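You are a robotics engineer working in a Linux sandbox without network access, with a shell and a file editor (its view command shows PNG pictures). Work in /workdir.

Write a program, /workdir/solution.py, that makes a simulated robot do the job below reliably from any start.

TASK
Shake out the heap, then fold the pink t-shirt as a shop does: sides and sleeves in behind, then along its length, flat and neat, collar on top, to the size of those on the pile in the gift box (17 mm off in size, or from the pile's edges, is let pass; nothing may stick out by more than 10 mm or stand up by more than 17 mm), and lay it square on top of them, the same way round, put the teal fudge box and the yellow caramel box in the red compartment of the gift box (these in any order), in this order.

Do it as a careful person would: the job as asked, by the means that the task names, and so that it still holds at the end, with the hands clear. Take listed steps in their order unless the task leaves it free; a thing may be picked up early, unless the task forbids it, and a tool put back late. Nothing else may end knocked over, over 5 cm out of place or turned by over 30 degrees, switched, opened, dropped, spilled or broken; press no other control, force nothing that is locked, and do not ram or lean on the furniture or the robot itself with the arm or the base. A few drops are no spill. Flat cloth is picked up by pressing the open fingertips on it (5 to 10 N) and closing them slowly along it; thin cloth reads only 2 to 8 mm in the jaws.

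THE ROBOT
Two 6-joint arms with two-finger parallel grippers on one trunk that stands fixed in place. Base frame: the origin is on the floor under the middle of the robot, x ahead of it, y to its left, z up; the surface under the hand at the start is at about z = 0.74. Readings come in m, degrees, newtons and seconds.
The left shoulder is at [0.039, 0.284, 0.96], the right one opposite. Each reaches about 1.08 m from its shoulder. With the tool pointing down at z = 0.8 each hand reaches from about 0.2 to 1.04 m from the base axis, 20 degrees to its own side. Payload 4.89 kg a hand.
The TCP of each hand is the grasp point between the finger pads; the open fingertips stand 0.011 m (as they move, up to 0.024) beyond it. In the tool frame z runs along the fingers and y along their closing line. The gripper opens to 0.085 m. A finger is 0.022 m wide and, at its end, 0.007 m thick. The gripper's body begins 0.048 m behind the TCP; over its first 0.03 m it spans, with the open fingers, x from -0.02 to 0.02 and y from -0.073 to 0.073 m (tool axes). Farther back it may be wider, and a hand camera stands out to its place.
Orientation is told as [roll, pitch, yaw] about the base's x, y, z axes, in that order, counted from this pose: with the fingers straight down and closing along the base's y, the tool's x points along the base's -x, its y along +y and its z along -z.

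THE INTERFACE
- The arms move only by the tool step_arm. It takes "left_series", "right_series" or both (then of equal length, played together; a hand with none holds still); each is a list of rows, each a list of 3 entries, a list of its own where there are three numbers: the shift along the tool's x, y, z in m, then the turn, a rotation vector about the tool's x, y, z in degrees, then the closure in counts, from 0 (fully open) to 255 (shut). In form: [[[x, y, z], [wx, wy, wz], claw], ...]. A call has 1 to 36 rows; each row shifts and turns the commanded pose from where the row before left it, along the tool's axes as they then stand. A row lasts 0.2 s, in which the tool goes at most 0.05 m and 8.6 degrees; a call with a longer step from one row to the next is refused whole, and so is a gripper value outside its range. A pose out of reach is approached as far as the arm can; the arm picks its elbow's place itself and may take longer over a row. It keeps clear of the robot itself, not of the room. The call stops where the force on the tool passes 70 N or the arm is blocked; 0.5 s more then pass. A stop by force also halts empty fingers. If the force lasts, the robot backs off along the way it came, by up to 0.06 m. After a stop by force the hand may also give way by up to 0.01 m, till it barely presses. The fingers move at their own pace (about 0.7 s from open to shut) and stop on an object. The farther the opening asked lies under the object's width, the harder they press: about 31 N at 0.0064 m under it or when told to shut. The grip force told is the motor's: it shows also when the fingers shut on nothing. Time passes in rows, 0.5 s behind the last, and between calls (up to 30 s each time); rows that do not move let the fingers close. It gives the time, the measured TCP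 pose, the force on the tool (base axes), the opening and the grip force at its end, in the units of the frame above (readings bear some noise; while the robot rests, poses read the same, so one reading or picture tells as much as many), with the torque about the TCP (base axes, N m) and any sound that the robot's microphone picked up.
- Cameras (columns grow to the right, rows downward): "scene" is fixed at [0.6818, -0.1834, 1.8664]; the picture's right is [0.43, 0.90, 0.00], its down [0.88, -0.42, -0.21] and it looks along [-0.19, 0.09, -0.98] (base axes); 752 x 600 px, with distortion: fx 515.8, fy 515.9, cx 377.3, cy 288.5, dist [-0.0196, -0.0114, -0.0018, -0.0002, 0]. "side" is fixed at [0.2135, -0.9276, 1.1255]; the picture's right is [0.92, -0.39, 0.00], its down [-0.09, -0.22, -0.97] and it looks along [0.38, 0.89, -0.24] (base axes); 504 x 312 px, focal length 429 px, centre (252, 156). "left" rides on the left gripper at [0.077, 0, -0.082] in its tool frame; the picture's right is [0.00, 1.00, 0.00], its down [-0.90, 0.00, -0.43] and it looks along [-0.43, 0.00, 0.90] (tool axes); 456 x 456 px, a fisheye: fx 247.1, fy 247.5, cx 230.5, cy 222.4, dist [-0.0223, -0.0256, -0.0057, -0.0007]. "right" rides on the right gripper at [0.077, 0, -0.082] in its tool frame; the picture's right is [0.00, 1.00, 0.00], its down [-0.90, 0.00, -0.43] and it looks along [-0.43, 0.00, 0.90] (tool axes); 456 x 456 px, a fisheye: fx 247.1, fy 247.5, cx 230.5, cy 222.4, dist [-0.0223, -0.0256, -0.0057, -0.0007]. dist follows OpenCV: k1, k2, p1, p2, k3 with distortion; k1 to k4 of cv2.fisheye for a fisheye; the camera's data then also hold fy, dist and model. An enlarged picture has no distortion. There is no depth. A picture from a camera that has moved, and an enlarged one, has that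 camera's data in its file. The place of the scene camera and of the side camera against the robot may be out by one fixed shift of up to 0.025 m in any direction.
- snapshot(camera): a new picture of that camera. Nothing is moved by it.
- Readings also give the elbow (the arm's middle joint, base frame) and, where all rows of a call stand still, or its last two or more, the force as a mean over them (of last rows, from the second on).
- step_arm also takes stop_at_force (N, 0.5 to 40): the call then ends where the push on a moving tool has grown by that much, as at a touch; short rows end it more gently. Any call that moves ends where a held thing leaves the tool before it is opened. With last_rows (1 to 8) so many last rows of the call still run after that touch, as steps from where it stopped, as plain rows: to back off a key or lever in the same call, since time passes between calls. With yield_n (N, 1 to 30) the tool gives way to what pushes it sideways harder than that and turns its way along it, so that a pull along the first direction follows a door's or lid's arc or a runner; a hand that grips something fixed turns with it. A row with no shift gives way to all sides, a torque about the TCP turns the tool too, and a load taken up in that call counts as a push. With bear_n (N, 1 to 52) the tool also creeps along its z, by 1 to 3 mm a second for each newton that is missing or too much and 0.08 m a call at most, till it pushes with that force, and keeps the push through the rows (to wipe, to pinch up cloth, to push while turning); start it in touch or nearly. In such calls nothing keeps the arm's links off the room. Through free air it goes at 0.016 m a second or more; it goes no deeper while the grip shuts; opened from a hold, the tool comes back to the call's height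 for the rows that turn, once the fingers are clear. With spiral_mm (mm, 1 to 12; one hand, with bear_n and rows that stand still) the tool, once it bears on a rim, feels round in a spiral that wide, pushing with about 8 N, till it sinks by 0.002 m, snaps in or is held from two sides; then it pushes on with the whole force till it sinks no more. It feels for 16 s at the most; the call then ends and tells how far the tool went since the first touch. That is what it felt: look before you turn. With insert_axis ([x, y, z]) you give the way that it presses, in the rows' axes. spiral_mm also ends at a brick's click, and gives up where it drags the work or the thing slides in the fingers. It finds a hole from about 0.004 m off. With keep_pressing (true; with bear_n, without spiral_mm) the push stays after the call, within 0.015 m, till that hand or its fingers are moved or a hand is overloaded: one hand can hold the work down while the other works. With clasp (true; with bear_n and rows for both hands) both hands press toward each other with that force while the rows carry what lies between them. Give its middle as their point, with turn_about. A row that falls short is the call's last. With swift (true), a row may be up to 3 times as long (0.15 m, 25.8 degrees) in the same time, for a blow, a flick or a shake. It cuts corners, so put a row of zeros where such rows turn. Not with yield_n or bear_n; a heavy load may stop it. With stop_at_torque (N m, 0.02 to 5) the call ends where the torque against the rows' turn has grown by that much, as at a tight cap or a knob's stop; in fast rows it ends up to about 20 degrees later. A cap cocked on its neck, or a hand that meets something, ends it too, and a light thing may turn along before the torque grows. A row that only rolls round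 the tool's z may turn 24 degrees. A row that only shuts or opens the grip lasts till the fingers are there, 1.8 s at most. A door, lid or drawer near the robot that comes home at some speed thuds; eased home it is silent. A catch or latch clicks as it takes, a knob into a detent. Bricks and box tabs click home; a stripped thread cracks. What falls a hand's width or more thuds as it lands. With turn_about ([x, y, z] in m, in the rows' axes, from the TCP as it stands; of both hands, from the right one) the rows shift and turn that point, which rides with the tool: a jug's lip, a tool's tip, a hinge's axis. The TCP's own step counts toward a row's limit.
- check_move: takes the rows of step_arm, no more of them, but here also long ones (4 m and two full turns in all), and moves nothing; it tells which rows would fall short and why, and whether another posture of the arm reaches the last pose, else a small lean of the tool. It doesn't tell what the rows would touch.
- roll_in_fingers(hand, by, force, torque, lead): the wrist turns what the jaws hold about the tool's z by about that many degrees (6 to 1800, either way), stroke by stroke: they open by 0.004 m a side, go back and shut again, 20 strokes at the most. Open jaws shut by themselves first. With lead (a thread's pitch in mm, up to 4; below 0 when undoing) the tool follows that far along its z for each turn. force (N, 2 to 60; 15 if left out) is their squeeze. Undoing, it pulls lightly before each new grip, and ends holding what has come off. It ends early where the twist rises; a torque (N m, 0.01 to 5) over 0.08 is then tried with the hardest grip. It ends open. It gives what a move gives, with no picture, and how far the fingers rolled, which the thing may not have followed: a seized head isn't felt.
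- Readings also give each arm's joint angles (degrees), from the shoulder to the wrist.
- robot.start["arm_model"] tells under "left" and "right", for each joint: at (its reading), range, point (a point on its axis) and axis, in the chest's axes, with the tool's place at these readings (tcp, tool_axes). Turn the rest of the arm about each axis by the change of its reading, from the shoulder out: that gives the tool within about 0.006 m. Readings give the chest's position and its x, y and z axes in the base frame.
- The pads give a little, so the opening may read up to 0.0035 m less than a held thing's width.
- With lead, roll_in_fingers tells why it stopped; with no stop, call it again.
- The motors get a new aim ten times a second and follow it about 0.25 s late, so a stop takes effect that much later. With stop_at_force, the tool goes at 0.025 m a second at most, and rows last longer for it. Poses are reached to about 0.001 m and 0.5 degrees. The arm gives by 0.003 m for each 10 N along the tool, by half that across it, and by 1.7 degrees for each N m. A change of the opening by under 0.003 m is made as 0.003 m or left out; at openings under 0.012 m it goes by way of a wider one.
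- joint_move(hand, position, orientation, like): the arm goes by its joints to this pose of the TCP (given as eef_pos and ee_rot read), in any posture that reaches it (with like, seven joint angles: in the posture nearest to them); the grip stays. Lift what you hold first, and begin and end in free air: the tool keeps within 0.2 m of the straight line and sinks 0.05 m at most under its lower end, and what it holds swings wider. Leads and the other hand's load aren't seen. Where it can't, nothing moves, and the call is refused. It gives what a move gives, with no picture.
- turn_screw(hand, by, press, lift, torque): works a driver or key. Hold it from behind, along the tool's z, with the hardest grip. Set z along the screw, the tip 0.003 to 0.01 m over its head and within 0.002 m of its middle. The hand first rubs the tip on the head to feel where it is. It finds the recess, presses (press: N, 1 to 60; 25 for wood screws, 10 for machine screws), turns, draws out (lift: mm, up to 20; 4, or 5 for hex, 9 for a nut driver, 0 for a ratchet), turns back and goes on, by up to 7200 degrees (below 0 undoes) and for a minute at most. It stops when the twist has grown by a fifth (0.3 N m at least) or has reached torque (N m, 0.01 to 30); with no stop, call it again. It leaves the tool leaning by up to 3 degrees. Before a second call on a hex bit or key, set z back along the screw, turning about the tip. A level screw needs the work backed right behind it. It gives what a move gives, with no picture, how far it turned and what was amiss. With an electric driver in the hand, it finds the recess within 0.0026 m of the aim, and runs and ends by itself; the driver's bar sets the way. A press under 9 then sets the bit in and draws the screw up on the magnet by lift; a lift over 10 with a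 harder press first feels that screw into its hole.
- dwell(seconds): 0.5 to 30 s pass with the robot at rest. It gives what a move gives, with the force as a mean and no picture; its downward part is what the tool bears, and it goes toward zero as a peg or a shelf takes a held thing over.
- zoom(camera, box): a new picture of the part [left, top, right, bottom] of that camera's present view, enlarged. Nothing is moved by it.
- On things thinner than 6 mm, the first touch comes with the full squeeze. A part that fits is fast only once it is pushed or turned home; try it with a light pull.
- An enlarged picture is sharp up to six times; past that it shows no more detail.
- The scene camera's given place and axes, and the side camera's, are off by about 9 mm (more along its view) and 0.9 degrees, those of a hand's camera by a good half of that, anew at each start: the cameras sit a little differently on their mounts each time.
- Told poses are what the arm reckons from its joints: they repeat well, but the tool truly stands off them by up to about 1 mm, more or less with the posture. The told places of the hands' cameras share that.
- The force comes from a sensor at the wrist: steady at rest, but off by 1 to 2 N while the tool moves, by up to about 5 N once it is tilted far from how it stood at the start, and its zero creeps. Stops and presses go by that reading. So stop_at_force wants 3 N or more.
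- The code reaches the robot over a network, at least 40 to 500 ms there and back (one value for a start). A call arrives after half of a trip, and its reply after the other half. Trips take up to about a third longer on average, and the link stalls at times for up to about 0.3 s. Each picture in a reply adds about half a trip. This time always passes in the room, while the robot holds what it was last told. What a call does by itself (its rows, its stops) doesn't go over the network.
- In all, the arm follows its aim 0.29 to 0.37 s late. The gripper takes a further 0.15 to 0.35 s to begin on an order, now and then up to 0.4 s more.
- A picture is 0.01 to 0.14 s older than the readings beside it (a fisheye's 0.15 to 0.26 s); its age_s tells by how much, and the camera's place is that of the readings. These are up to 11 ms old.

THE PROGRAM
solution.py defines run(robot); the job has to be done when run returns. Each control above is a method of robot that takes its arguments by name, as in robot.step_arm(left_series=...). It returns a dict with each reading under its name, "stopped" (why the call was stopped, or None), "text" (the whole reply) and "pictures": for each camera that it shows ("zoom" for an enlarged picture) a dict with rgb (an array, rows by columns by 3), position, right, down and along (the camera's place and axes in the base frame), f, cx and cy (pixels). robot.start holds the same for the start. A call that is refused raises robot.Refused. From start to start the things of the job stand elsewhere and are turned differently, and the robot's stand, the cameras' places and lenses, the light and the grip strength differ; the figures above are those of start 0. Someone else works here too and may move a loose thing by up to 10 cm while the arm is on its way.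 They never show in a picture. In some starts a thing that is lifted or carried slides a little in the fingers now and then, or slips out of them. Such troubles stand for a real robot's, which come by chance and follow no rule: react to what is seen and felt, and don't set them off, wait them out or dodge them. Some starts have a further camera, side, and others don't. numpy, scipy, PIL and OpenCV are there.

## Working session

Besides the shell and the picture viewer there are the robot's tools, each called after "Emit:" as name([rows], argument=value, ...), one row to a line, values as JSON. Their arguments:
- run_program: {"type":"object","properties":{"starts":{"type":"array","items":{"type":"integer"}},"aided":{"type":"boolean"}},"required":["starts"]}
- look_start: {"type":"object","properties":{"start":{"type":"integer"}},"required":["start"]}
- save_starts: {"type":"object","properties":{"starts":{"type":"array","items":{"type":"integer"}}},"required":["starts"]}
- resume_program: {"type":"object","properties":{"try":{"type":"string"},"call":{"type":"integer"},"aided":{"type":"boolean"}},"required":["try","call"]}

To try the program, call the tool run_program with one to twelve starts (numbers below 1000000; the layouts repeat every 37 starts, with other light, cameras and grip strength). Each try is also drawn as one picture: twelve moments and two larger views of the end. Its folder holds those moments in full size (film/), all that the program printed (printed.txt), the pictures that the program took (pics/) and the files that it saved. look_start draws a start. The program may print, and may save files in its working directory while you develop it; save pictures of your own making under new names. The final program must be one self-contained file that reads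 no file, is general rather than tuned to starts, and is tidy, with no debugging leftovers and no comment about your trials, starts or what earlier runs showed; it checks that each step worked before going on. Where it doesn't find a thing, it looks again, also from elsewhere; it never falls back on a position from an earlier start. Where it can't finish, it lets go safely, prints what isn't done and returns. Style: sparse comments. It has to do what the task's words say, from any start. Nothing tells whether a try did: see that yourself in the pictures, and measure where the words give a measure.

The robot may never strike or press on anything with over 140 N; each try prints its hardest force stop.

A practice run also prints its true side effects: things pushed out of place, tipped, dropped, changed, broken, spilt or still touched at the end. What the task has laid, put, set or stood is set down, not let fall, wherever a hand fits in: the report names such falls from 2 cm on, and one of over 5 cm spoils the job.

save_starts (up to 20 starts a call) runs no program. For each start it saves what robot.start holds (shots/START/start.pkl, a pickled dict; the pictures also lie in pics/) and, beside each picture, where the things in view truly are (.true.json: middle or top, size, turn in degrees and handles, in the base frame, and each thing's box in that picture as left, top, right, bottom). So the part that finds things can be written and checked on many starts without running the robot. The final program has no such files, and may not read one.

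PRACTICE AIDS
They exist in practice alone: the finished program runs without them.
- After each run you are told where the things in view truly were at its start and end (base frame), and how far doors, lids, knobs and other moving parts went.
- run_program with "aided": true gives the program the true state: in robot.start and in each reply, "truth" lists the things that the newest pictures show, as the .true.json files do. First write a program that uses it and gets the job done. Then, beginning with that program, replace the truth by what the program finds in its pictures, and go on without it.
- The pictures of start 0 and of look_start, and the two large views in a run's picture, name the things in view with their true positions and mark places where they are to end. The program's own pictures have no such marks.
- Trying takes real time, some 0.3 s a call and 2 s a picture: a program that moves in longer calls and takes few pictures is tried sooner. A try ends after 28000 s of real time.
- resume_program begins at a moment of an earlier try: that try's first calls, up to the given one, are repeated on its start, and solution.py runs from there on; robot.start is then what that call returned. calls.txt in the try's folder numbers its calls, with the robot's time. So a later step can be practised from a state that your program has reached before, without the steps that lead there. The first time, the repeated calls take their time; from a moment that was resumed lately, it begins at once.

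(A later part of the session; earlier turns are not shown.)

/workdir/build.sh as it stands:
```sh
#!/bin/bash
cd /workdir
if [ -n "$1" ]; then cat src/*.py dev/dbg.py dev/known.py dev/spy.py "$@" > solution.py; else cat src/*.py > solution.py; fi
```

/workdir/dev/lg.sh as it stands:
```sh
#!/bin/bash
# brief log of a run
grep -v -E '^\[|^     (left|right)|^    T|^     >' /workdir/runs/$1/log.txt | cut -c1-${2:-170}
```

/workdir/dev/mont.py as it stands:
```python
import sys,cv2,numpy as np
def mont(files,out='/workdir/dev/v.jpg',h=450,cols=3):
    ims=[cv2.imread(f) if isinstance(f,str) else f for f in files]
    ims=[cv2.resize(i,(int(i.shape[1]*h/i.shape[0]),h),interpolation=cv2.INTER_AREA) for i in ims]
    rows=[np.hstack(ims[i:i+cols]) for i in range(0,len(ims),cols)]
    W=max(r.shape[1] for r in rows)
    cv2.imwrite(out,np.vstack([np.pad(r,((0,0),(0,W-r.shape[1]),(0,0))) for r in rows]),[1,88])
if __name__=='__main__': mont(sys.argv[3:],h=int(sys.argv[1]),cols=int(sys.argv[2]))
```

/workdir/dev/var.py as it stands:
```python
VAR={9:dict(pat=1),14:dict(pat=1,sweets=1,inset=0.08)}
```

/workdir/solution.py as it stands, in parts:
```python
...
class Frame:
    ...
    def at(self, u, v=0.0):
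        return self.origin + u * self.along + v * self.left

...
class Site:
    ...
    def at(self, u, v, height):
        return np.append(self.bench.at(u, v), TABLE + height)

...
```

```bash
cd /workdir && diff old/src_019/50_shirt.py src/50_shirt.py | head -200; grep -n "def smooth" -A 22 old/src_015/*.py | head -60; ls runs | tr '\n' ' '
```

```text
6c6
<     TRIES = 6
---
>     TRIES = 12
12c12
<         self.other_cuff = None
---
>         self.next_corner = None
14d13
<         self.aside = {"left": Pose(site.at(0.2, 0.42, 0.3), self.bench.yaw, (0, 0), 0)}
20c19
<             self.fussy = tries_left > self.TRIES - 3
---
>             self.fussy = tries_left > 4
68c67
<     def let_go(self, hands, opening=0.04, wipe=None):
---
>     def let_go(self, hands, opening=0.04, wipe=(0.0, 0.0)):
73c72,74
<             p = arms.position(h) + (0 if wipe is None else np.append(wipe, 0.0))
---
>             here = arms.pose(h)
>             ends = [here.p + share * np.append(wipe, 0.0) for share in (1, 0.75, 0.5, 0.25)]
>             p = next((end for end in ends if norm(arms.reaching(h, end, here.lean)) < 45), here.p)
79,80c80,81
<         """Lets whatever the hands still hold down on the bench."""
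<         arms = self.arms
---
>         """Lays whatever the hands still hold out on the bench."""
>         arms, at = self.arms, self.site.at
82d82
<         places = {h: arms.position(h) for h in hands}
84,91c84,95
<         if held:
<             self.middle = np.mean([places[h] for h in held], 0)[:2]
<             if max(places[h][2] for h in held) > TABLE + 0.07 or not self.site.on_bench(self.middle):
<                 shift = self.bench.at(0.25) - np.mean(list(places.values()), 0)[:2]
<                 high = max(TABLE + 0.4, *(p[2] for p in places.values()))
<                 arms.go({h: [Pose(np.append(p[:2], high)), Pose(np.append(p[:2] + shift, high), None, (0, 0)),
<                              Pose(np.append(p[:2] + shift - 0.1 * self.bench.along, TABLE + 0.045))] for h, p in places.items()})
<                 self.middle = self.bench.at(0.25)
---
>         if any(arms.position(h)[2] > TABLE + 0.08 or not self.site.on_bench(arms.position(h)) for h in held):
>             lifted = {h: Pose(np.append(arms.position(h)[:2], TABLE + 0.5)) for h in held}
>             if len(held) == 2:
>                 half = norm(arms.position("left") - arms.position("right")) / 2
>                 arms.go(in_step([lifted] + [{h: Pose(at(u, side * half, height)) for h, side in zip(HANDS, (1, -1))}
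>                                             for u, height in ((0.35, 0.45), (0.1, 0.04))]))
>             else:
>                 (hand, other), side = (HANDS, 1) if held == ["left"] else (HANDS[::-1], -1)
>                 arms.travel({other: arms.parked(other).after(Pose(claw=0))})
>                 arms.go({hand: [lifted[hand], Pose(at(0.22, -0.1 * side, 0.55), None, (0, 0)), Pose(at(0.22, 0.2 * side, 0.04))]})
>                 hands = held
>             self.middle, self.next_corner = self.bench.at(0.22), -self.bench.left
94a99,102
>     def left_aside(self):
>         v = max(0.42, self.bench.of(self.middle)[1] + 0.35)
>         return {"left": Pose(self.site.at(0.15, v, 0.3), self.bench.yaw, (0, 0), 0)}
> 
98c106
<             view = self.eyes.look("right", self.middle - 0.045 * self.bench.along, height, self.bench.yaw, self.aside)
---
>             view = self.eyes.look("right", self.middle - 0.045 * self.bench.along, height, self.bench.yaw, self.left_aside())
114c122
<         outline, other_cuff, self.other_cuff = sightings[-1][1], self.other_cuff, None
---
>         outline, way = sightings[-1][1], self.next_corner
116c124
<             if other_cuff is not None or score < self.CUFF_SCORE or not site.on_bench(cuff.origin):
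---
>             if way is not None or score < 0 or not self.within_reach(cuff.origin):
127c135
<         clear = np.array([p for p in outline[::3] if site.on_bench(p)])
---
>         clear = np.array([p for p in outline[::3] if self.within_reach(p)])
129,132c137,138
<             place = site.pile.at(*np.clip(site.pile.of(outline.mean(0)), -0.06, 0.06))
<             grip = (place, arms.yaw_for("right", place, site.pile.yaw, 180), (0, 0))
<             return self.pinch({"right": grip}, z=PILE_TOP + 0.012, high=0.12)
<         away = np.linalg.norm(clear - outline.mean(0), axis=1) if other_cuff is None else clear @ other_cuff
---
>             return self.take_from_box(outline)
>         away = np.linalg.norm(clear - outline.mean(0), axis=1) if way is None else clear @ way
134a141,149
>     def within_reach(self, place):
>         return self.site.on_bench(place) and norm(place - self.arms.base["right"][:2]) < 0.98
> 
>     def take_from_box(self, outline):
>         pile = self.site.pile
>         place = pile.at(*np.clip(pile.of(outline.mean(0)) - 0.06, -0.07, 0.07))
>         yaw = self.arms.arm_bearing("right", place)
>         self.pinch({"right": (place, yaw, (0, 0))}, z=PILE_TOP + 0.01, high=0.12)
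> 
142,143c157,158
<         at = self.site.at
<         u = np.clip(0.62 - self.site.edge, 0.2, 0.33)
---
>         at, u = self.site.at, 0.25
>         self.next_corner = None
158c173
<         held = arms.position("right")[:2]
---
>         held, self.next_corner = arms.position("right")[:2], self.bench.left
167,168c182
<             self.other_cuff = self.bench.left
<             raise Setback("it didn't hang by a cuff")
---
>             raise Setback("it didn't hang by a corner")
170c184,185
<     cuff_side, peel = 0.012, 0.27
---
>     cuff_side, peel = 0.012, 0.28
>     tent = ((0.0, 0.16), (0.03, 0.09), (0.125, 0.025))
178,179c193
<         end = max(0.06, 0.32 - self.site.edge)
<         u = end + 0.18
---
>         u = 0.22
185c199
<         self.carry([self.spread(end + du, height, half) for du, height in ((0.4, 0.42), (0.38, 0.36), (0.06, 0.06), (0.0, 0.03))])
---
>         self.carry([self.spread(u, height, half) for u, height in ((0.4, 0.42), (0.38, 0.36), (0.12, 0.16), *self.tent)])
187c201
<         self.middle = self.bench.at(end + 0.15)
---
>         self.middle = self.bench.at(0.18)
190c204
<         """Peels the shirt back by its hem and draws it out again, which rolls the shoulders out from under it."""
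---
>         """Peels the shirt back by its hem and draws it out to its full length."""
195,199c209
<         lying = -hem.of(outline)[:, 0].min()
<         if print_area(view, outline, TABLE) > 0.0015:
<             self.other_cuff = self.bench.left
<             raise Setback("it lies face up")
<         if not 0.12 < half < 0.15 or lying < 0.27 or abs(wrap(hem.yaw - self.bench.yaw)) > 25:
---
>         if not 0.12 < half < 0.15 or abs(wrap(hem.yaw - self.bench.yaw)) > 25:
207,210c217,218
<         fold = self.bench.of(hem.at(-lying))[0]
<         end = fold + 2 * SHIRT_LENGTH - lying
<         way = ((fold + 0.11, 0.2), (fold, self.peel), (fold, self.peel), (fold + 0.3, 0.035), (end - 0.01, 0.03), (end, 0.008))
<         self.middle = self.bench.at(end - 0.2)
---
>         way = ((0.2, 0.2), (0.12, self.peel), (0.12, self.peel), (0.39, 0.035), (0.425, 0.03), (0.435, 0.008))
>         self.middle = self.bench.at(0.23)
216c224,228
<         outline = self.see(z)[1]
---
>         view, outline = self.see(z)
>         face_up = print_area(view, outline, TABLE) > 0.0025
>         self.next_corner = self.bench.left if face_up else -self.bench.left
>         if face_up:
>             raise Setback("it lies face up")
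223,225c235,236
<         self.eyes.true_height("right", self.middle, TABLE + 0.004, 0.3, self.bench.yaw, self.aside)
<         body, outline = self.see_body(0.32)
<         self.fold_side(body, outline, 1, self.site.pile.width / 2 + 0.002)
---
>         self.eyes.true_height("right", self.middle, TABLE + 0.004, 0.3, self.bench.yaw, self.left_aside())
>         self.fold_side(*self.see_body(0.32), 1)
228,229c239,241
<         body, outline = self.see_body(0.16 + self.site.pile.width / 2)
<         self.fold_side(body, outline, -1, self.site.pile.width - body.width / 2 + 0.003)
---
>         self.fold_side(*self.see_body(0.16 + self.site.pile.width / 2), -1)
> 
>     taper = (-0.005, 0.013)
231,232c243,244
<     def fold_side(self, body, outline, side, line):
<         """Lays a side and its sleeve over the back, about the line that runs that far from the middle."""
---
>     def fold_side(self, body, outline, side):
>         """Lays a side and its sleeve over the back, a little farther at the hem, so that the chest will cover it."""
233a246
>         u, v = body.of(outline).T
238,240c251,255
<         for h, place, slack, steep, land in ((hem_hand, corner, 0.003, 1.0, 0.008),
<                                              (cuff_hand, cuff, 0.0, 0.8, 0.01 if side > 0 else 0.02)):
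<             reach = (place - body.origin) @ out - line - slack
---
>         for h, place, extra, steep, land in ((hem_hand, corner, self.taper[0], 1.0, 0.008),
>                                              (cuff_hand, cuff, self.taper[1], 0.8, 0.01 if side > 0 else 0.02)):
>             width, level = self.site.pile.width + extra, np.clip(body.of(place)[0], -0.3, -0.05)
>             line = width / 2 if side > 0 else width - v[np.abs(u - level) < 0.02].max()
>             reach = (place - body.origin) @ out - line
255c270
<             for turn in (0, 15, -15, 30, -30):
---
>             for turn in (0, 15, -15, 30, -30, 45, -45):
258c273
<                     for tilt in (0, 12, -12, 24, -24, 36, -36, 50, -50):
---
>                     for tilt in (0, 12, -12, 24, -24, 33, -33, 40, -40):
290,291c305
<         near = self.bench.of(grip.origin)[0]
<         pull = np.clip(self.site.edge + near + 2 * radius - 0.8, 0, near + 0.1)
---
>         pull = np.clip(1.3 * (norm(grip.at(2 * radius) - self.arms.base["left"][:2]) - 0.93), 0, 0.14)
301c315
old/src_015/40_job.py:180:    def smooth(self, fold):
old/src_015/40_job.py-181-        outline = self.see_shirt(fold + 0.15)
old/src_015/40_job.py-182-        if self.hang:
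old/src_015/40_job.py-183-            near = max(-0.02, 0.29 - self.bench.origin @ self.bench.along)
old/src_015/40_job.py-184-            way = [(fold + 0.1, 0.2), (fold + 0.06, self.hang - 0.04), (near, self.hang), (near, self.hang), (near + 0.03, 0.37),
old/src_015/40_job.py-185-                   (near + 0.41, 0.035), (near + 0.45, 0.008)]
old/src_015/40_job.py-186-        else:
old/src_015/40_job.py-187-            way = [(fold + 0.08, 0.2), (fold - 0.04, 0.27), (fold - 0.04, 0.27), (fold + 0.27, 0.035), (fold + 0.49, 0.035), (fold + 0.5, 0.008)]
old/src_015/40_job.py-188-        self.draw_hem(outline, way)
old/src_015/40_job.py-189-        outline = self.see_shirt(way[-1][0] - 0.19)
old/src_015/40_job.py-190-        shirt = flat_shirt(outline, self.bench)
old/src_015/40_job.py-191-        if shirt is None or shirt.length < 1.28 * shirt.width:
old/src_015/40_job.py-192-            raise Setback("the shirt doesn't lie flat")
old/src_015/40_job.py-193-        return shirt, outline
old/src_015/40_job.py-194-
old/src_015/40_job.py-195-    def fold_grips(self, arcs, yaw):
old/src_015/40_job.py-196-        """For two hands' arcs, the least turned and leaned grips with which the arms reach and keep apart."""
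old/src_015/40_job.py-197-        arms, choices = self.arms, {}
old/src_015/40_job.py-198-        for h, arc in arcs.items():
old/src_015/40_job.py-199-            choices[h] = []
old/src_015/40_job.py-200-            for turn in (0, 15, -15, 30, -30):
old/src_015/40_job.py-201-                for way in (yaw + turn, yaw + turn + 180):
old/src_015/40_job.py-202-                    way = arms.yaw_for(h, arc[0], way)
002_start2 003_start0 004_start10 004_start11 004_start12 004_start7 005_start1 005_start11 005_start12 005_start13 005_start3 005_start4 005_start5 005_start7 005_start9 006_start1 006_start4 007_start1 007_start3 007_start4 007_start5 007_start7 008_start1 009_start4 010_start7 011_start1 011_start11 011_start19 011_start5 011_start7 011_start9 012_start0 012_start1 012_start2 012_start3 012_start4 012_start5 012_start6 012_start7 012_start8 012_start9 013_start10 013_start11 013_start12 013_start13 013_start14 013_start15 013_start16 013_start17 013_start18 013_start19 014_start1 014_start18 014_start19 014_start5 014_start7 014_start9 015_start1 015_start11 015_start18 015_start19 015_start7 015_start9 016_start0 016_start10 016_start12 016_start13 016_start14 016_start15 016_start16 016_start17 016_start2 016_start4 016_start5 016_start8 017_start14 018_start10 018_start12 018_start13 018_start14 018_start15 018_start2 018_start5 018_start7 019_start1 019_start7 019_start9 020_start14 020_start9 
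```

```bash
cd /workdir && python3 - <<'E'
import re
p='src/50_shirt.py'; s=open(p).read()
s=s.replace('''    cuff_side, peel = 0.012, 0.28
    tent = ((0.0, 0.16), (0.03, 0.09), (0.125, 0.025))
''','''    cuff_side = 0.012
''')
s=s.replace("        u = 0.22\n        half = min(0.205","        u = 0.25\n        half = min(0.205")
s=s.replace("((0.4, 0.42), (0.38, 0.36), (0.12, 0.16), *self.tent)])","((0.47, 0.42), (0.45, 0.36), (0.13, 0.06), (0.07, 0.03))])")
s=s.replace("self.middle = self.bench.at(0.18)","self.middle = self.bench.at(0.22)")
s=s.replace('"""Peels the shirt back by its hem and draws it out to its full length."""','"""Lifts the shirt by its hem, so that the shoulders unroll, and draws it out to its full length."""')
s=s.replace("way = ((0.2, 0.2), (0.12, self.peel), (0.12, self.peel), (0.39, 0.035), (0.425, 0.03), (0.435, 0.008))",
"way = ((0.17, 0.2), (0.11, 0.39), (-0.02, 0.43), (-0.02, 0.43), (0.01, 0.37), (0.39, 0.035), (0.43, 0.008))")
open(p,'w').write(s)
E
echo "VAR={9:dict(pat=1),14:dict(pat=1,sweets=1,inset=0.08),5:dict(sweets=1),7:dict(pat=1,inset=0.07)}" > dev/var.py; ./build.sh dev/end.py dev/var.py; python3 -c "import ast;ast.parse(open('/workdir/solution.py').read())"; cat dev/fake.py | head -60
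```

```text
"""Kinematic stand-in for the robot with painted pictures: checks rows and catches crashes before a real try."""
import pickle,json,numpy as np,sys,cv2,os
from scipy.spatial.transform import Rotation as Rot
D=np.diag([-1.,1.,-1.])
class Fake:
    fake=1
    class Refused(Exception): pass
    def __init__(s,i):
        s.start=pickle.load(open(f'/workdir/shots/{i}/start.pkl','rb'))
        s.start['truth']=json.load(open(f'/workdir/shots/{i}/pics/000_scene.true.json'))['things']
        s.o=dict(s.start); s.t=0; s.V=pickle.load(open(f'/workdir/views/{i}.pkl','rb'))
    def step_arm(s,**kw):
        o=dict(s.o); o['text']=''; k=3 if kw.get('swift') else 1
        for h in ('left','right'):
            rows=kw.get(h+'_series')
            if not rows: continue
            assert len(rows)<=36; n=len(rows)
            p=np.array(o[h+'_eef_pos']); R=Rot.from_euler('xyz',o[h+'_ee_rot'],degrees=True).as_matrix()@D
            for d,w,c in rows:
                assert np.linalg.norm(d)<=0.05*k and np.linalg.norm(w)<=8.6*k,(d,w); assert 0<=c<=255
                p=p+R@d; R=R@Rot.from_rotvec(w,degrees=True).as_matrix()
            o[h+'_eef_pos']=p.round(4).tolist(); o[h+'_ee_rot']=Rot.from_matrix(R@D).as_euler('xyz',degrees=True).round(1).tolist()
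            o[h+'_opening']=max(0.004,round(0.0852*(1-c/255),4))
        s.t+=n*0.2+1+2.5*('bear_n' in kw); o['time']=round(s.t,1); s.o=o; return o
    def snapshot(s,camera): return {'text':'','pictures':{camera:s.V.get('wide_'+camera) or s.start['pictures'][camera]}}
    def zoom(s,camera,box): return {'text':'','pictures':{'zoom':s.start['pictures'][camera]}}
    def dwell(s,seconds): return s.o
    def check_move(s,**k): return {'text':''}
def poly(pts):
    pts=np.array(pts,float); return np.vstack([np.linspace(a,b,int(np.linalg.norm(b-a)/0.001)+1) for a,b in zip(pts,np.roll(pts,-1,0))])
def sym(h): return poly(h+[(u,-v) for u,v in h[::-1]])
FLAT=sym([(0,0.155),(-0.245,0.155),(-0.25,0.2),(-0.315,0.245),(-0.375,0.13),(-0.425,0.055),(-0.41,0.001)])
STRIP=sym([(0,0.092),(-0.395,0.092),(-0.425,0.055),(-0.41,0.001)])
if __name__=='__main__':
    os.makedirs('/tmp/fk',exist_ok=True); os.chdir('/tmp/fk')
    for i in sys.argv[1:]:
        g={}; exec(open('/workdir/solution.py').read(),g); Job=g['Job']; st={'n':0,'hem':0.36}
        real=g['find_cloth']
        def find_cloth(view,around,half,cell=0.001,z=0.745):
            J=st.get('J'); who=sys._getframe(1).f_code.co_name
            if who=='shake_by_one_cuff':
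                p=J.bench.of(J.arms.position('right')); q=poly([p,p+(0.1,0.3),p+(0.09,0.47),p+(-0.05,0.25)])
            elif who=='see_shirt':
                st['n']+=1; q=(FLAT if st['n']<4 else STRIP)+(st['hem'],0)
                if st['n']>4: q=STRIP*(0.52,1)+(st['hem']+0.03,0)
            else: return real(view,around,half,cell,z)
            return J.bench.origin+q@np.array([J.bench.along,J.bench.left])
        g['find_cloth']=find_cloth
        init,draw=Job.__init__,Job.draw_hem
        def i2(s,r): init(s,r); st['J']=s
        def d2(s,o,u): draw(s,o,u); st['hem']=u[-1][0]+0.02
        Job.__init__,Job.draw_hem=i2,d2
        F=Fake(int(i)); g['run'](F); print(i,'time',round(F.t),[l.strip() for l in open('log.txt') if 'gap' in l or 'GRIPS' in l])
```

Emit:
run_program(starts=[9,7,51,5], aided=true)

```text
start 9: the program ran to its end; ended at 211 s after 99 calls; force stops 0; side effects: none; picture: runs/021_start9/film.png
truly, at the start (base frame, m): pink t-shirt middle [0.735, -0.347, 0.772], its own corners (two of the hem, then the upper outer ends) [[0.708, -0.422, 0.741], [0.729, -0.352, 0.741], [0.845, -0.339, 0.741], [0.642, -0.368, 0.741]], the middle of its top edge [0.788, -0.278, 0.745], 21% lying open; teal fudge box middle [0.382, 0.319, 0.76], turned -93.0 degrees; red compartment of the gift box top [0.457, 0.255, 0.752], turned -93.0 degrees; yellow caramel box middle [0.364, 0.178, 0.76], turned 16.0 degrees; folded white t-shirt middle [0.62, 0.245, 0.783], turned -93.0 degrees; folded red t-shirt middle [0.626, 0.243, 0.762], turned -93.0 degrees; brown gift box middle [0.593, 0.247, 0.762], turned -93.0 degrees; present board middle [0.561, 0.249, 0.744], turned -93.0 degrees
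truly, at the end (base frame, m): pink t-shirt middle [0.657, 0.253, 0.809], its own corners (two of the hem, then the upper outer ends) [[0.73, 0.274, 0.812], [0.702, 0.17, 0.809], [0.687, 0.19, 0.814], [0.693, 0.322, 0.803]], the middle of its top edge [0.705, 0.243, 0.795], 26% lying open; teal fudge box middle [0.382, 0.319, 0.76], turned -93.0 degrees; red compartment of the gift box top [0.457, 0.255, 0.752], turned -93.0 degrees; yellow caramel box middle [0.364, 0.178, 0.76], turned 16.0 degrees; folded white t-shirt middle [0.62, 0.245, 0.783], turned -93.0 degrees; folded red t-shirt middle [0.626, 0.243, 0.762], turned -93.0 degrees; brown gift box middle [0.593, 0.247, 0.762], turned -93.0 degrees; present board middle [0.561, 0.249, 0.744], turned -93.0 degrees

start 7: the program ran to its end; ended at 193 s after 106 calls; force stops 0; side effects: none; picture: runs/021_start7/film.png
truly, at the start (base frame, m): pink t-shirt middle [0.742, -0.312, 0.772], its own corners (two of the hem, then the upper outer ends) [[0.726, -0.389, 0.741], [0.737, -0.317, 0.741], [0.85, -0.29, 0.741], [0.653, -0.345, 0.741]], the middle of its top edge [0.785, -0.237, 0.745], 21% lying open; teal fudge box middle [0.383, 0.39, 0.76], turned -93.0 degrees; red compartment of the gift box top [0.459, 0.327, 0.752], turned -93.0 degrees; yellow caramel box middle [0.378, 0.27, 0.76], turned -93.0 degrees; folded white t-shirt middle [0.622, 0.318, 0.783], turned -92.0 degrees; folded red t-shirt middle [0.628, 0.317, 0.762], turned -93.0 degrees; brown gift box middle [0.595, 0.321, 0.762], turned -93.0 degrees; present board middle [0.562, 0.322, 0.744], turned -93.0 degrees
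truly, at the end (base frame, m): pink t-shirt middle [0.651, 0.318, 0.809], its own corners (two of the hem, then the upper outer ends) [[0.71, 0.352, 0.798], [0.714, 0.294, 0.802], [0.646, 0.216, 0.786], [0.68, 0.374, 0.809]], the middle of its top edge [0.725, 0.315, 0.795], 25% lying open; teal fudge box middle [0.383, 0.39, 0.76], turned -93.0 degrees; red compartment of the gift box top [0.459, 0.327, 0.752], turned -93.0 degrees; yellow caramel box middle [0.378, 0.27, 0.76], turned -93.0 degrees; folded white t-shirt middle [0.622, 0.318, 0.783], turned -92.0 degrees; folded red t-shirt middle [0.628, 0.317, 0.762], turned -93.0 degrees; brown gift box middle [0.595, 0.321, 0.762], turned -93.0 degrees; present board middle [0.562, 0.322, 0.744], turned -93.0 degrees

start 51: the program ran to its end; ended at 199 s after 99 calls; force stops 0; side effects: none; picture: runs/021_start51/film.png
truly, at the start (base frame, m): pink t-shirt middle [0.652, -0.422, 0.772], its own corners (two of the hem, then the upper outer ends) [[0.676, -0.498, 0.741], [0.65, -0.43, 0.741], [0.736, -0.351, 0.741], [0.591, -0.494, 0.741]], the middle of its top edge [0.654, -0.336, 0.745], 21% lying open; teal fudge box middle [0.265, 0.289, 0.76], turned -26.0 degrees; red compartment of the gift box top [0.351, 0.235, 0.752], turned -94.0 degrees; yellow caramel box middle [0.258, 0.193, 0.76], turned 6.0 degrees; folded white t-shirt middle [0.514, 0.222, 0.783], turned -94.0 degrees; folded red t-shirt middle [0.52, 0.219, 0.762], turned -94.0 degrees; brown gift box middle [0.487, 0.225, 0.762], turned -94.0 degrees; present board middle [0.454, 0.228, 0.744], turned -94.0 degrees
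truly, at the end (base frame, m): pink t-shirt middle [0.54, 0.22, 0.808], its own corners (two of the hem, then the upper outer ends) [[0.608, 0.253, 0.812], [0.598, 0.166, 0.806], [0.56, 0.148, 0.802], [0.579, 0.242, 0.812]], the middle of its top edge [0.596, 0.202, 0.795], 25% lying open; teal fudge box middle [0.265, 0.289, 0.76], turned -26.0 degrees; red compartment of the gift box top [0.351, 0.235, 0.752], turned -94.0 degrees; yellow caramel box middle [0.258, 0.193, 0.76], turned 6.0 degrees; folded white t-shirt middle [0.514, 0.222, 0.783], turned -94.0 degrees; folded red t-shirt middle [0.52, 0.219, 0.762], turned -94.0 degrees; brown gift box middle [0.487, 0.225, 0.762], turned -94.0 degrees; present board middle [0.454, 0.228, 0.744], turned -94.0 degrees

start 5: the program ran to its end; ended at 260 s after 122 calls; force stops 0; side effects: none; picture: runs/021_start5/film.png
truly, at the start (base frame, m): pink t-shirt middle [0.696, -0.32, 0.772], its own corners (two of the hem, then the upper outer ends) [[0.73, -0.391, 0.741], [0.695, -0.327, 0.741], [0.769, -0.237, 0.741], [0.646, -0.399, 0.741]], the middle of its top edge [0.686, -0.234, 0.745], 21% lying open; teal fudge box middle [0.335, 0.329, 0.76], turned -97.0 degrees; red compartment of the gift box top [0.406, 0.26, 0.752], turned -97.0 degrees; yellow caramel box middle [0.32, 0.254, 0.76], turned -177.0 degrees; folded white t-shirt middle [0.567, 0.239, 0.783], turned -97.0 degrees; folded red t-shirt middle [0.573, 0.233, 0.762], turned -98.0 degrees; brown gift box middle [0.541, 0.243, 0.762], turned -97.0 degrees; present board middle [0.508, 0.247, 0.744], turned -97.0 degrees
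truly, at the end (base frame, m): pink t-shirt middle [0.587, 0.239, 0.809], its own corners (two of the hem, then the upper outer ends) [[0.664, 0.265, 0.815], [0.637, 0.153, 0.806], [0.558, 0.143, 0.794], [0.629, 0.29, 0.803]], the middle of its top edge [0.64, 0.234, 0.795], 25% lying open; teal fudge box middle [0.412, 0.316, 0.764], turned -98.0 degrees; red compartment of the gift box top [0.406, 0.26, 0.752], turned -97.0 degrees; yellow caramel box middle [0.396, 0.205, 0.764], turned -97.0 degrees; folded white t-shirt middle [0.567, 0.239, 0.783], turned -97.0 degrees; folded red t-shirt middle [0.573, 0.233, 0.762], turned -98.0 degrees; brown gift box middle [0.541, 0.243, 0.762], turned -97.0 degrees; present board middle [0.508, 0.247, 0.744], turned -97.0 degrees
```

```bash
cd /workdir; for r in 9 7 51 5; do echo == $r; dev/lg.sh 021_start$r 200 | grep -E 'BUNDLE|EDGES|RESULT|PAT|SETB|PILE|Trace|Error|gap|MOVE|LID'; done; ls runs/021_start9
```

```text
== 9
PILE (0.6182,0.2460) yaw -2.7 size 0.2295 x 0.1916 | COMP (0.4550,0.2546) yaw 87.3 size 0.2388 x 0.0504
  gap 0.007
PILE (0.6186,0.2458) yaw -2.8 size 0.2296 x 0.1914 | COMP (0.4546,0.2545) yaw 87.2 size 0.2390 x 0.0503
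BUNDLE (0.7080,-0.1547) yaw 3.5 size 0.2371 x 0.2130 out 0.0033 print 0.0034 vs pile [ 0.1088 -0.3956] 6.3
BUNDLE (0.6510,0.2504) yaw -3.8 size 0.1969 x 0.2169 out 0.0033 print 0.0042 vs pile [0.0321 0.0062] -1.0
EDGES [ 16. -48.  20.   6.]
RESULT  top 0.839 corners [[-63, -93], [103, -89], [132, 90], [-54, 108]] z [0.816, 0.825, 0.784, 0.8] hem [[108, 35], [86, -71]] neck [85.  2.]
PAT 0.0006 [-0.3 -0.5  1.8]
PAT 0.001 [0.5 0.2 1. ]
PAT 0.0007 [-0.3  0.   1.8]
BUNDLE (0.6512,0.2506) yaw -3.6 size 0.1969 x 0.2169 out 0.0033 print 0.0042 vs pile [0.0323 0.0065] -0.8
EDGES [ 16. -48.  20.   7.]
RESULT  top 0.839 corners [[-63, -93], [103, -89], [131, 90], [-54, 108]] z [0.816, 0.825, 0.784, 0.8] hem [[108, 35], [86, -71]] neck [85.  2.]
== 7
PILE (0.6192,0.3167) yaw -3.0 size 0.2297 x 0.1904 | COMP (0.4563,0.3261) yaw 87.0 size 0.2386 x 0.0499
SETBACK Missed the fingers closed on nothing
PILE (0.6193,0.3168) yaw -2.8 size 0.2298 x 0.1914 | COMP (0.4560,0.3257) yaw 87.2 size 0.2388 x 0.0497
BUNDLE (0.7342,-0.0930) yaw 1.0 size 0.2204 x 0.2134 out 0.0196 print 0.0033 vs pile [ 0.1351 -0.4037] 3.9
BUNDLE (0.6503,0.3149) yaw -4.8 size 0.1982 x 0.2150 out 0.0097 print 0.0038 vs pile [ 0.031  -0.0004] -2.0
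EDGES [ 13. -48.  10.  12.]
RESULT  top 0.843 corners [[-60, -87], [112, -84], [116, 90], [-61, 100]] z [0.805, 0.802, 0.787, 0.804] hem [[87, 36], [93, -21]] neck [103.   1.]
PAT 0.0004 [-0.2 -0.4  0.8]
PAT 0.0003 [-0.6  0.   1.3]
PAT 0.0003 [-1.5 -0.4  2. ]
BUNDLE (0.6507,0.3157) yaw -4.9 size 0.1979 x 0.2148 out 0.0098 print 0.0038 vs pile [0.0314 0.0004] -2.1
EDGES [ 13. -48.  10.  11.]
RESULT  top 0.843 corners [[-59, -87], [112, -84], [116, 90], [-60, 100]] z [0.805, 0.802, 0.787, 0.804] hem [[87, 37], [93, -21]] neck [103.   1.]
== 51
PILE (0.5153,0.2221) yaw -3.6 size 0.2296 x 0.1909 | COMP (0.3513,0.2343) yaw 86.4 size 0.2388 x 0.0497
PILE (0.5150,0.2222) yaw -3.6 size 0.2294 x 0.1912 | COMP (0.3511,0.2342) yaw 86.4 size 0.2395 x 0.0494
BUNDLE (0.7056,-0.1629) yaw 2.9 size 0.2232 x 0.1968 out 0.0053 print 0.0033 vs pile [ 0.2142 -0.3725] 6.4
BUNDLE (0.5348,0.2213) yaw -4.4 size 0.1908 x 0.2078 out 0.0048 print 0.0041 vs pile [0.0198 0.0003] -0.8
EDGES [ -0. -39.  10.   9.]
RESULT  top 0.839 corners [[-70, -99], [112, -86], [100, 95], [-67, 101]] z [0.806, 0.791, 0.813, 0.817] hem [[92, 37], [88, -51]] neck [ 83. -14.]
PAT 0.0003 [0.3 0.6 1.6]
PAT 0.0003 [-0.1  1.1  1.7]
PAT 0.0001 [0.6 0.2 1.9]
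BUNDLE (0.5350,0.2213) yaw -4.4 size 0.1907 x 0.2082 out 0.0050 print 0.0041 vs pile [0.02   0.0004] -0.8
EDGES [ -0. -39.  10.   9.]
RESULT  top 0.839 corners [[-70, -99], [112, -86], [100, 95], [-67, 101]] z [0.806, 0.791, 0.813, 0.817] hem [[92, 37], [88, -50]] neck [ 83. -14.]
== 5
PILE (0.5658,0.2384) yaw -7.1 size 0.2295 x 0.1907 | COMP (0.4040,0.2598) yaw 82.9 size 0.2370 x 0.0492
  gap 0.009
PILE (0.5654,0.2388) yaw -7.2 size 0.2288 x 0.1907 | COMP (0.4039,0.2603) yaw 82.8 size 0.2371 x 0.0491
BUNDLE (0.7147,-0.1499) yaw 5.3 size 0.2235 x 0.2059 out 0.0041 print 0.0034 vs pile [ 0.1968 -0.3669] 12.5
BUNDLE (0.5820,0.2417) yaw -10.9 size 0.1962 x 0.2241 out 0.0140 print 0.0038 vs pile [0.016 0.005] -3.6
EDGES [ -3. -33.  17.  12.]
RESULT  top 0.84 corners [[-75, -82], [99, -84], [95, 102], [-68, 100]] z [0.817, 0.803, 0.811, 0.815] hem [[93, 38], [80, -77]] neck [73.  4.]
LID teal left (0.3337,0.3290) yaw 83.2 size 0.0760 x 0.0365 err [ 0.2 -1.3] 0.2
MOVE left [0.411 0.316] (270, (np.float64(-6.788970947265611), np.float64(-7.214263916015632)), -4)
LID yellow left (0.3187,0.2529) yaw 2.7 size 0.0755 x 0.0365 err [1.3 0.1] -0.3
MOVE left [0.376 0.042] (0, (np.float64(2.6630008220672643), np.float64(2.6630008220672643)), 0)
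LID yellow left (0.3770,0.0417) yaw 2.8 size 0.0755 x 0.0365 err [1.  0.2] -0.2
MOVE left [0.397 0.205] (270, (np.float64(-87.15238964557646), np.float64(-7.214263916015614)), 0)
calls.txt
film
film.png
log.txt
pics
plan_027.png
plan_035.png
plan_047.png
plan_055.png
plan_063.png
plan_073.png
plan_083.png
plan_098.png
printed.txt
side_083.png
side_098.png
solution.py
views.pkl
```

```bash
cd /workdir && python3 dev/mont.py 300 6 $(for r in 9 7 51 5; do ls runs/021_start$r/plan_*.png | sed -n '2,7p'; done) && echo ok
```

```text
ok
```

View /workdir/dev/v.jpg

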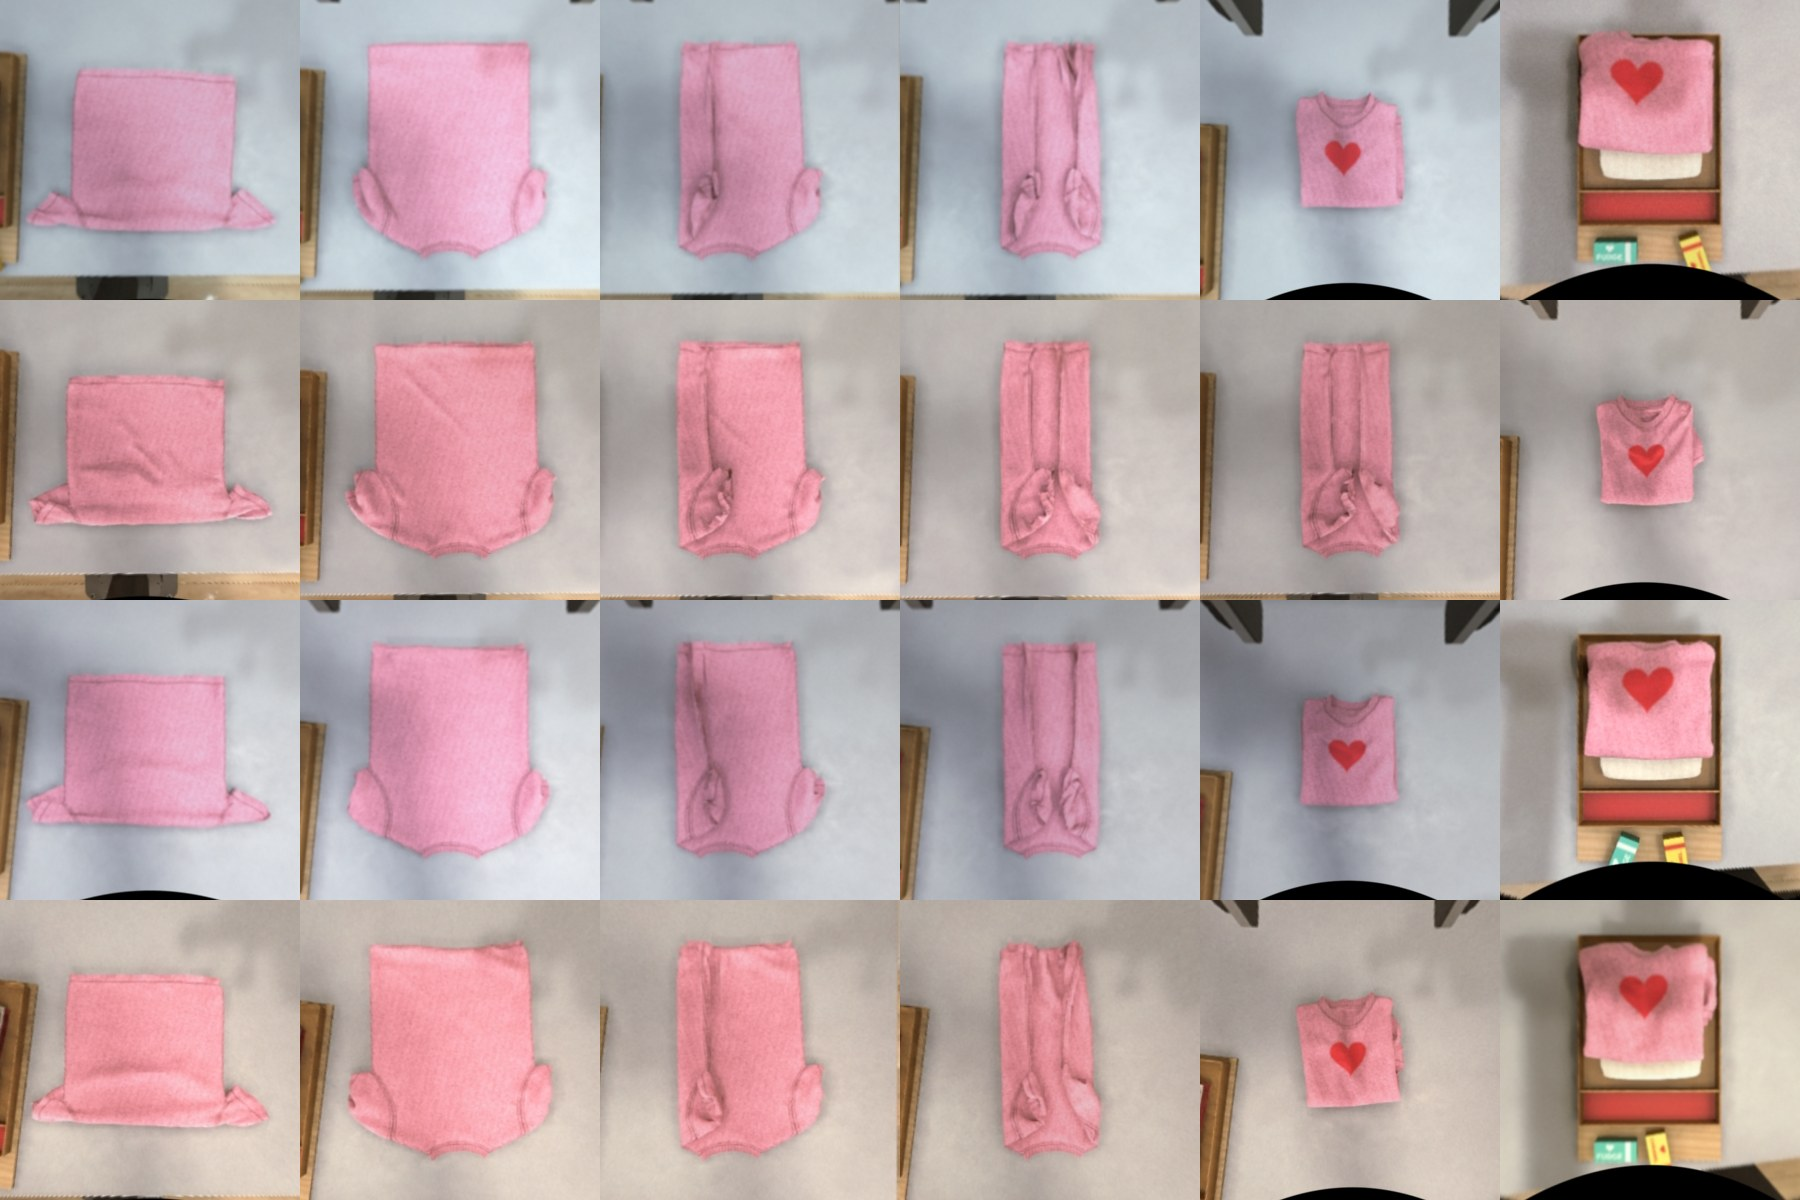

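```bash
cd /workdir && for r in runs/015_* runs/019_* runs/014_*; do echo == $r; grep -E 'BUNDLE|EDGES|RESULT|FINAL' $r/log.txt | cut -c1-200 | tail -4; done; sed -n '/def move_bundle/,/def square_up/p' old/src_019/50_shirt.py; grep -n "def lay_on_pile\|def transfer\|def carry_to" -A 28 old/src_015/40_job.py | head -70
```

```text
== runs/015_start1
== runs/015_start11
== runs/015_start18
== runs/015_start19
== runs/015_start7
== runs/015_start9
BUNDLE {'origin': array([ 0.66992356, -0.15995491]), 'yaw': np.float64(-2.4594013025276187), 'length': np.float64(0.21903049565195576), 'width': np.float64(0.1762912274802037), 'along': array([ 0.9990
== runs/019_start1
BUNDLE (0.7233,-0.1399) yaw 4.0 size 0.2359 x 0.1963 out 0.0041 print 0.0035 vs pile [ 0.1366 -0.4287] 0.9
BUNDLE (0.7250,-0.1269) yaw 0.6 size 0.2357 x 0.1912 out 0.0027 print 0.0000 vs pile [ 0.1384 -0.4157] -2.6
== runs/019_start7
BUNDLE (0.7145,-0.0774) yaw 2.1 size 0.2285 x 0.1987 out 0.0035 print 0.0036 vs pile [ 0.1161 -0.3885] 5.2
BUNDLE (0.6207,0.3149) yaw -9.3 size 0.2608 x 0.2014 out 0.0057 print 0.0035 vs pile [ 0.0009 -0.0019] -6.1
== runs/019_start9
BUNDLE (0.7166,-0.1376) yaw 0.8 size 0.2274 x 0.2028 out 0.0038 print 0.0034 vs pile [ 0.1153 -0.3782] 3.4
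BUNDLE (0.6272,0.2513) yaw -5.7 size 0.2282 x 0.1989 out 0.0030 print 0.0039 vs pile [0.0085 0.0064] -3.1
BUNDLE (0.6228,0.2366) yaw -3.6 size 0.2289 x 0.1978 out 0.0064 print 0.0037 vs pile [ 0.0048 -0.0085] -1.0
BUNDLE (0.6226,0.2439) yaw 0.4 size 0.2348 x 0.2133 out 0.0057 print 0.0037 vs pile [ 0.0042 -0.0012] 3.0
== runs/014_start1
== runs/014_start18
== runs/014_start19
== runs/014_start5
== runs/014_start7
== runs/014_start9
    def move_bundle(self, bundle, z):
        """Lifts the folded shirt by its shoulders, lets its fold down on the pile's near end, and lays it forward."""
        pile, half, inset = self.site.pile, 0.065, 0.036
        grip = Frame(bundle.at(bundle.length / 2 - inset), bundle.yaw)
        self.pinch_across(grip, half, 0.06, z + 0.006)
        half += 0.001
        hanging = bundle.length - 0.05
        self.middle = bundle.origin
        self.carry([self.pair(grip, -0.03, z + 0.07, half), self.pair(grip, -0.15, z + 0.22, half),
                    self.pair(grip, -0.17, PILE_TOP + hanging + 0.04, half)])
        self.middle = pile.origin
        start, end = -bundle.length / 2 - 0.02, bundle.length / 2 - inset - 0.012
        way = [(start, hanging + 0.04)] + [(start, hanging + 0.02)] * 3
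        self.carry([self.pair(pile, u, PILE_TOP + height, half) for u, height in way], step=0.035)
        way = ((start + 0.015, hanging), (start + 0.065, hanging - 0.025), (end - 0.025, 0.05), (end, 0.015))
        self.carry([self.pair(pile, u, PILE_TOP + height, half) for u, height in way], step=0.03)
        self.let_go(HANDS, 0.045, 0.05 * pile.along)

    def square_up(self):
261:    def lay_on_pile(self, strip, outline):
262-        """Lets the lower half down on the pile, and lays the collar's half back over it."""
263-        pile, half, opening = self.pile, 0.072, 0.04
264-        grip = self.pinch_end(strip, outline, -1, half, 0.016, opening, 10.0)
265-        hanging = grip.of(strip.at(strip.length / 2))[0] - opening / 2
266-        half += 0.001
267-        high = PILE_TOP + hanging
268-        hem = strip.length - 1.5 * pile.length - 0.015
269-        self.carry([self.pair(grip, 0.03, TABLE + 0.07, half), self.pair(grip, 0.2, TABLE + 0.33, half),
270-                    self.pair(grip, 0.22, high + 0.04, half)])
271-        self.carry([self.pair(pile, hem, high + 0.04, half)] + [self.pair(pile, hem, high + 0.02, half)] * 4, step=0.035)
272-        turn = -pile.length / 2 - 0.02
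273-        self.carry([self.pair(pile, hem - 0.01, high, half), self.pair(pile, hem - 0.05, high - 0.025, half),
274-                    self.pair(pile, turn, high - (hem - turn) + 0.025, half)], step=0.03)
275-        end = pile.length / 2 - 0.035
276-        self.carry([self.pair(pile, u, PILE_TOP + z, half) for u, z in ((-0.06, 0.17), (0.02, 0.115), (end - 0.01, 0.05), (end, 0.025))], step=0.03)
277-        self.let_go(HANDS, 0.035, 0.04 * pile.along)
278-
279-
280-def in_step(stages):
281-    return {h: [stage[h] for stage in stages] for h in stages[0]}
```

```bash
cd /workdir && ls runs/021_start9/film runs/021_start9/pics | head -60; python3 dev/mont.py 400 3 runs/021_start*/side_*.png; ls runs/021_start*/side_*
```

```text
runs/021_start9/film:
00_0s.png
01_15s.png
02_36s.png
03_49s.png
04_69s.png
05_83s.png
06_100s.png
07_112s.png
08_137s.png
09_157s.png
10_188s.png
11_211s.png

runs/021_start9/pics:
000_left.json
000_left.png
000_right.json
000_right.png
000_scene.json
000_scene.png
000_side.json
000_side.png
002_left.json
002_left.png
003_right.json
003_right.png
006_left.json
006_left.png
007_right.json
007_right.png
009_left.json
009_left.png
010_right.json
010_right.png
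013_left.json
013_left.png
015_left.json
015_left.png
018_left.json
018_left.png
020_right.json
020_right.png
030_left.json
030_left.png
045_right.json
045_right.png
056_right.json
056_right.png
058_right.json
058_right.png
061_right.json
061_right.png
072_right.json
072_right.png
083_right.json
083_right.png
093_left.json
093_left.png
095_right.json
runs/021_start5/side_083.png
runs/021_start51/side_083.png
runs/021_start51/side_098.png
runs/021_start7/side_090.png
runs/021_start7/side_105.png
runs/021_start9/side_083.png
runs/021_start9/side_098.png
```

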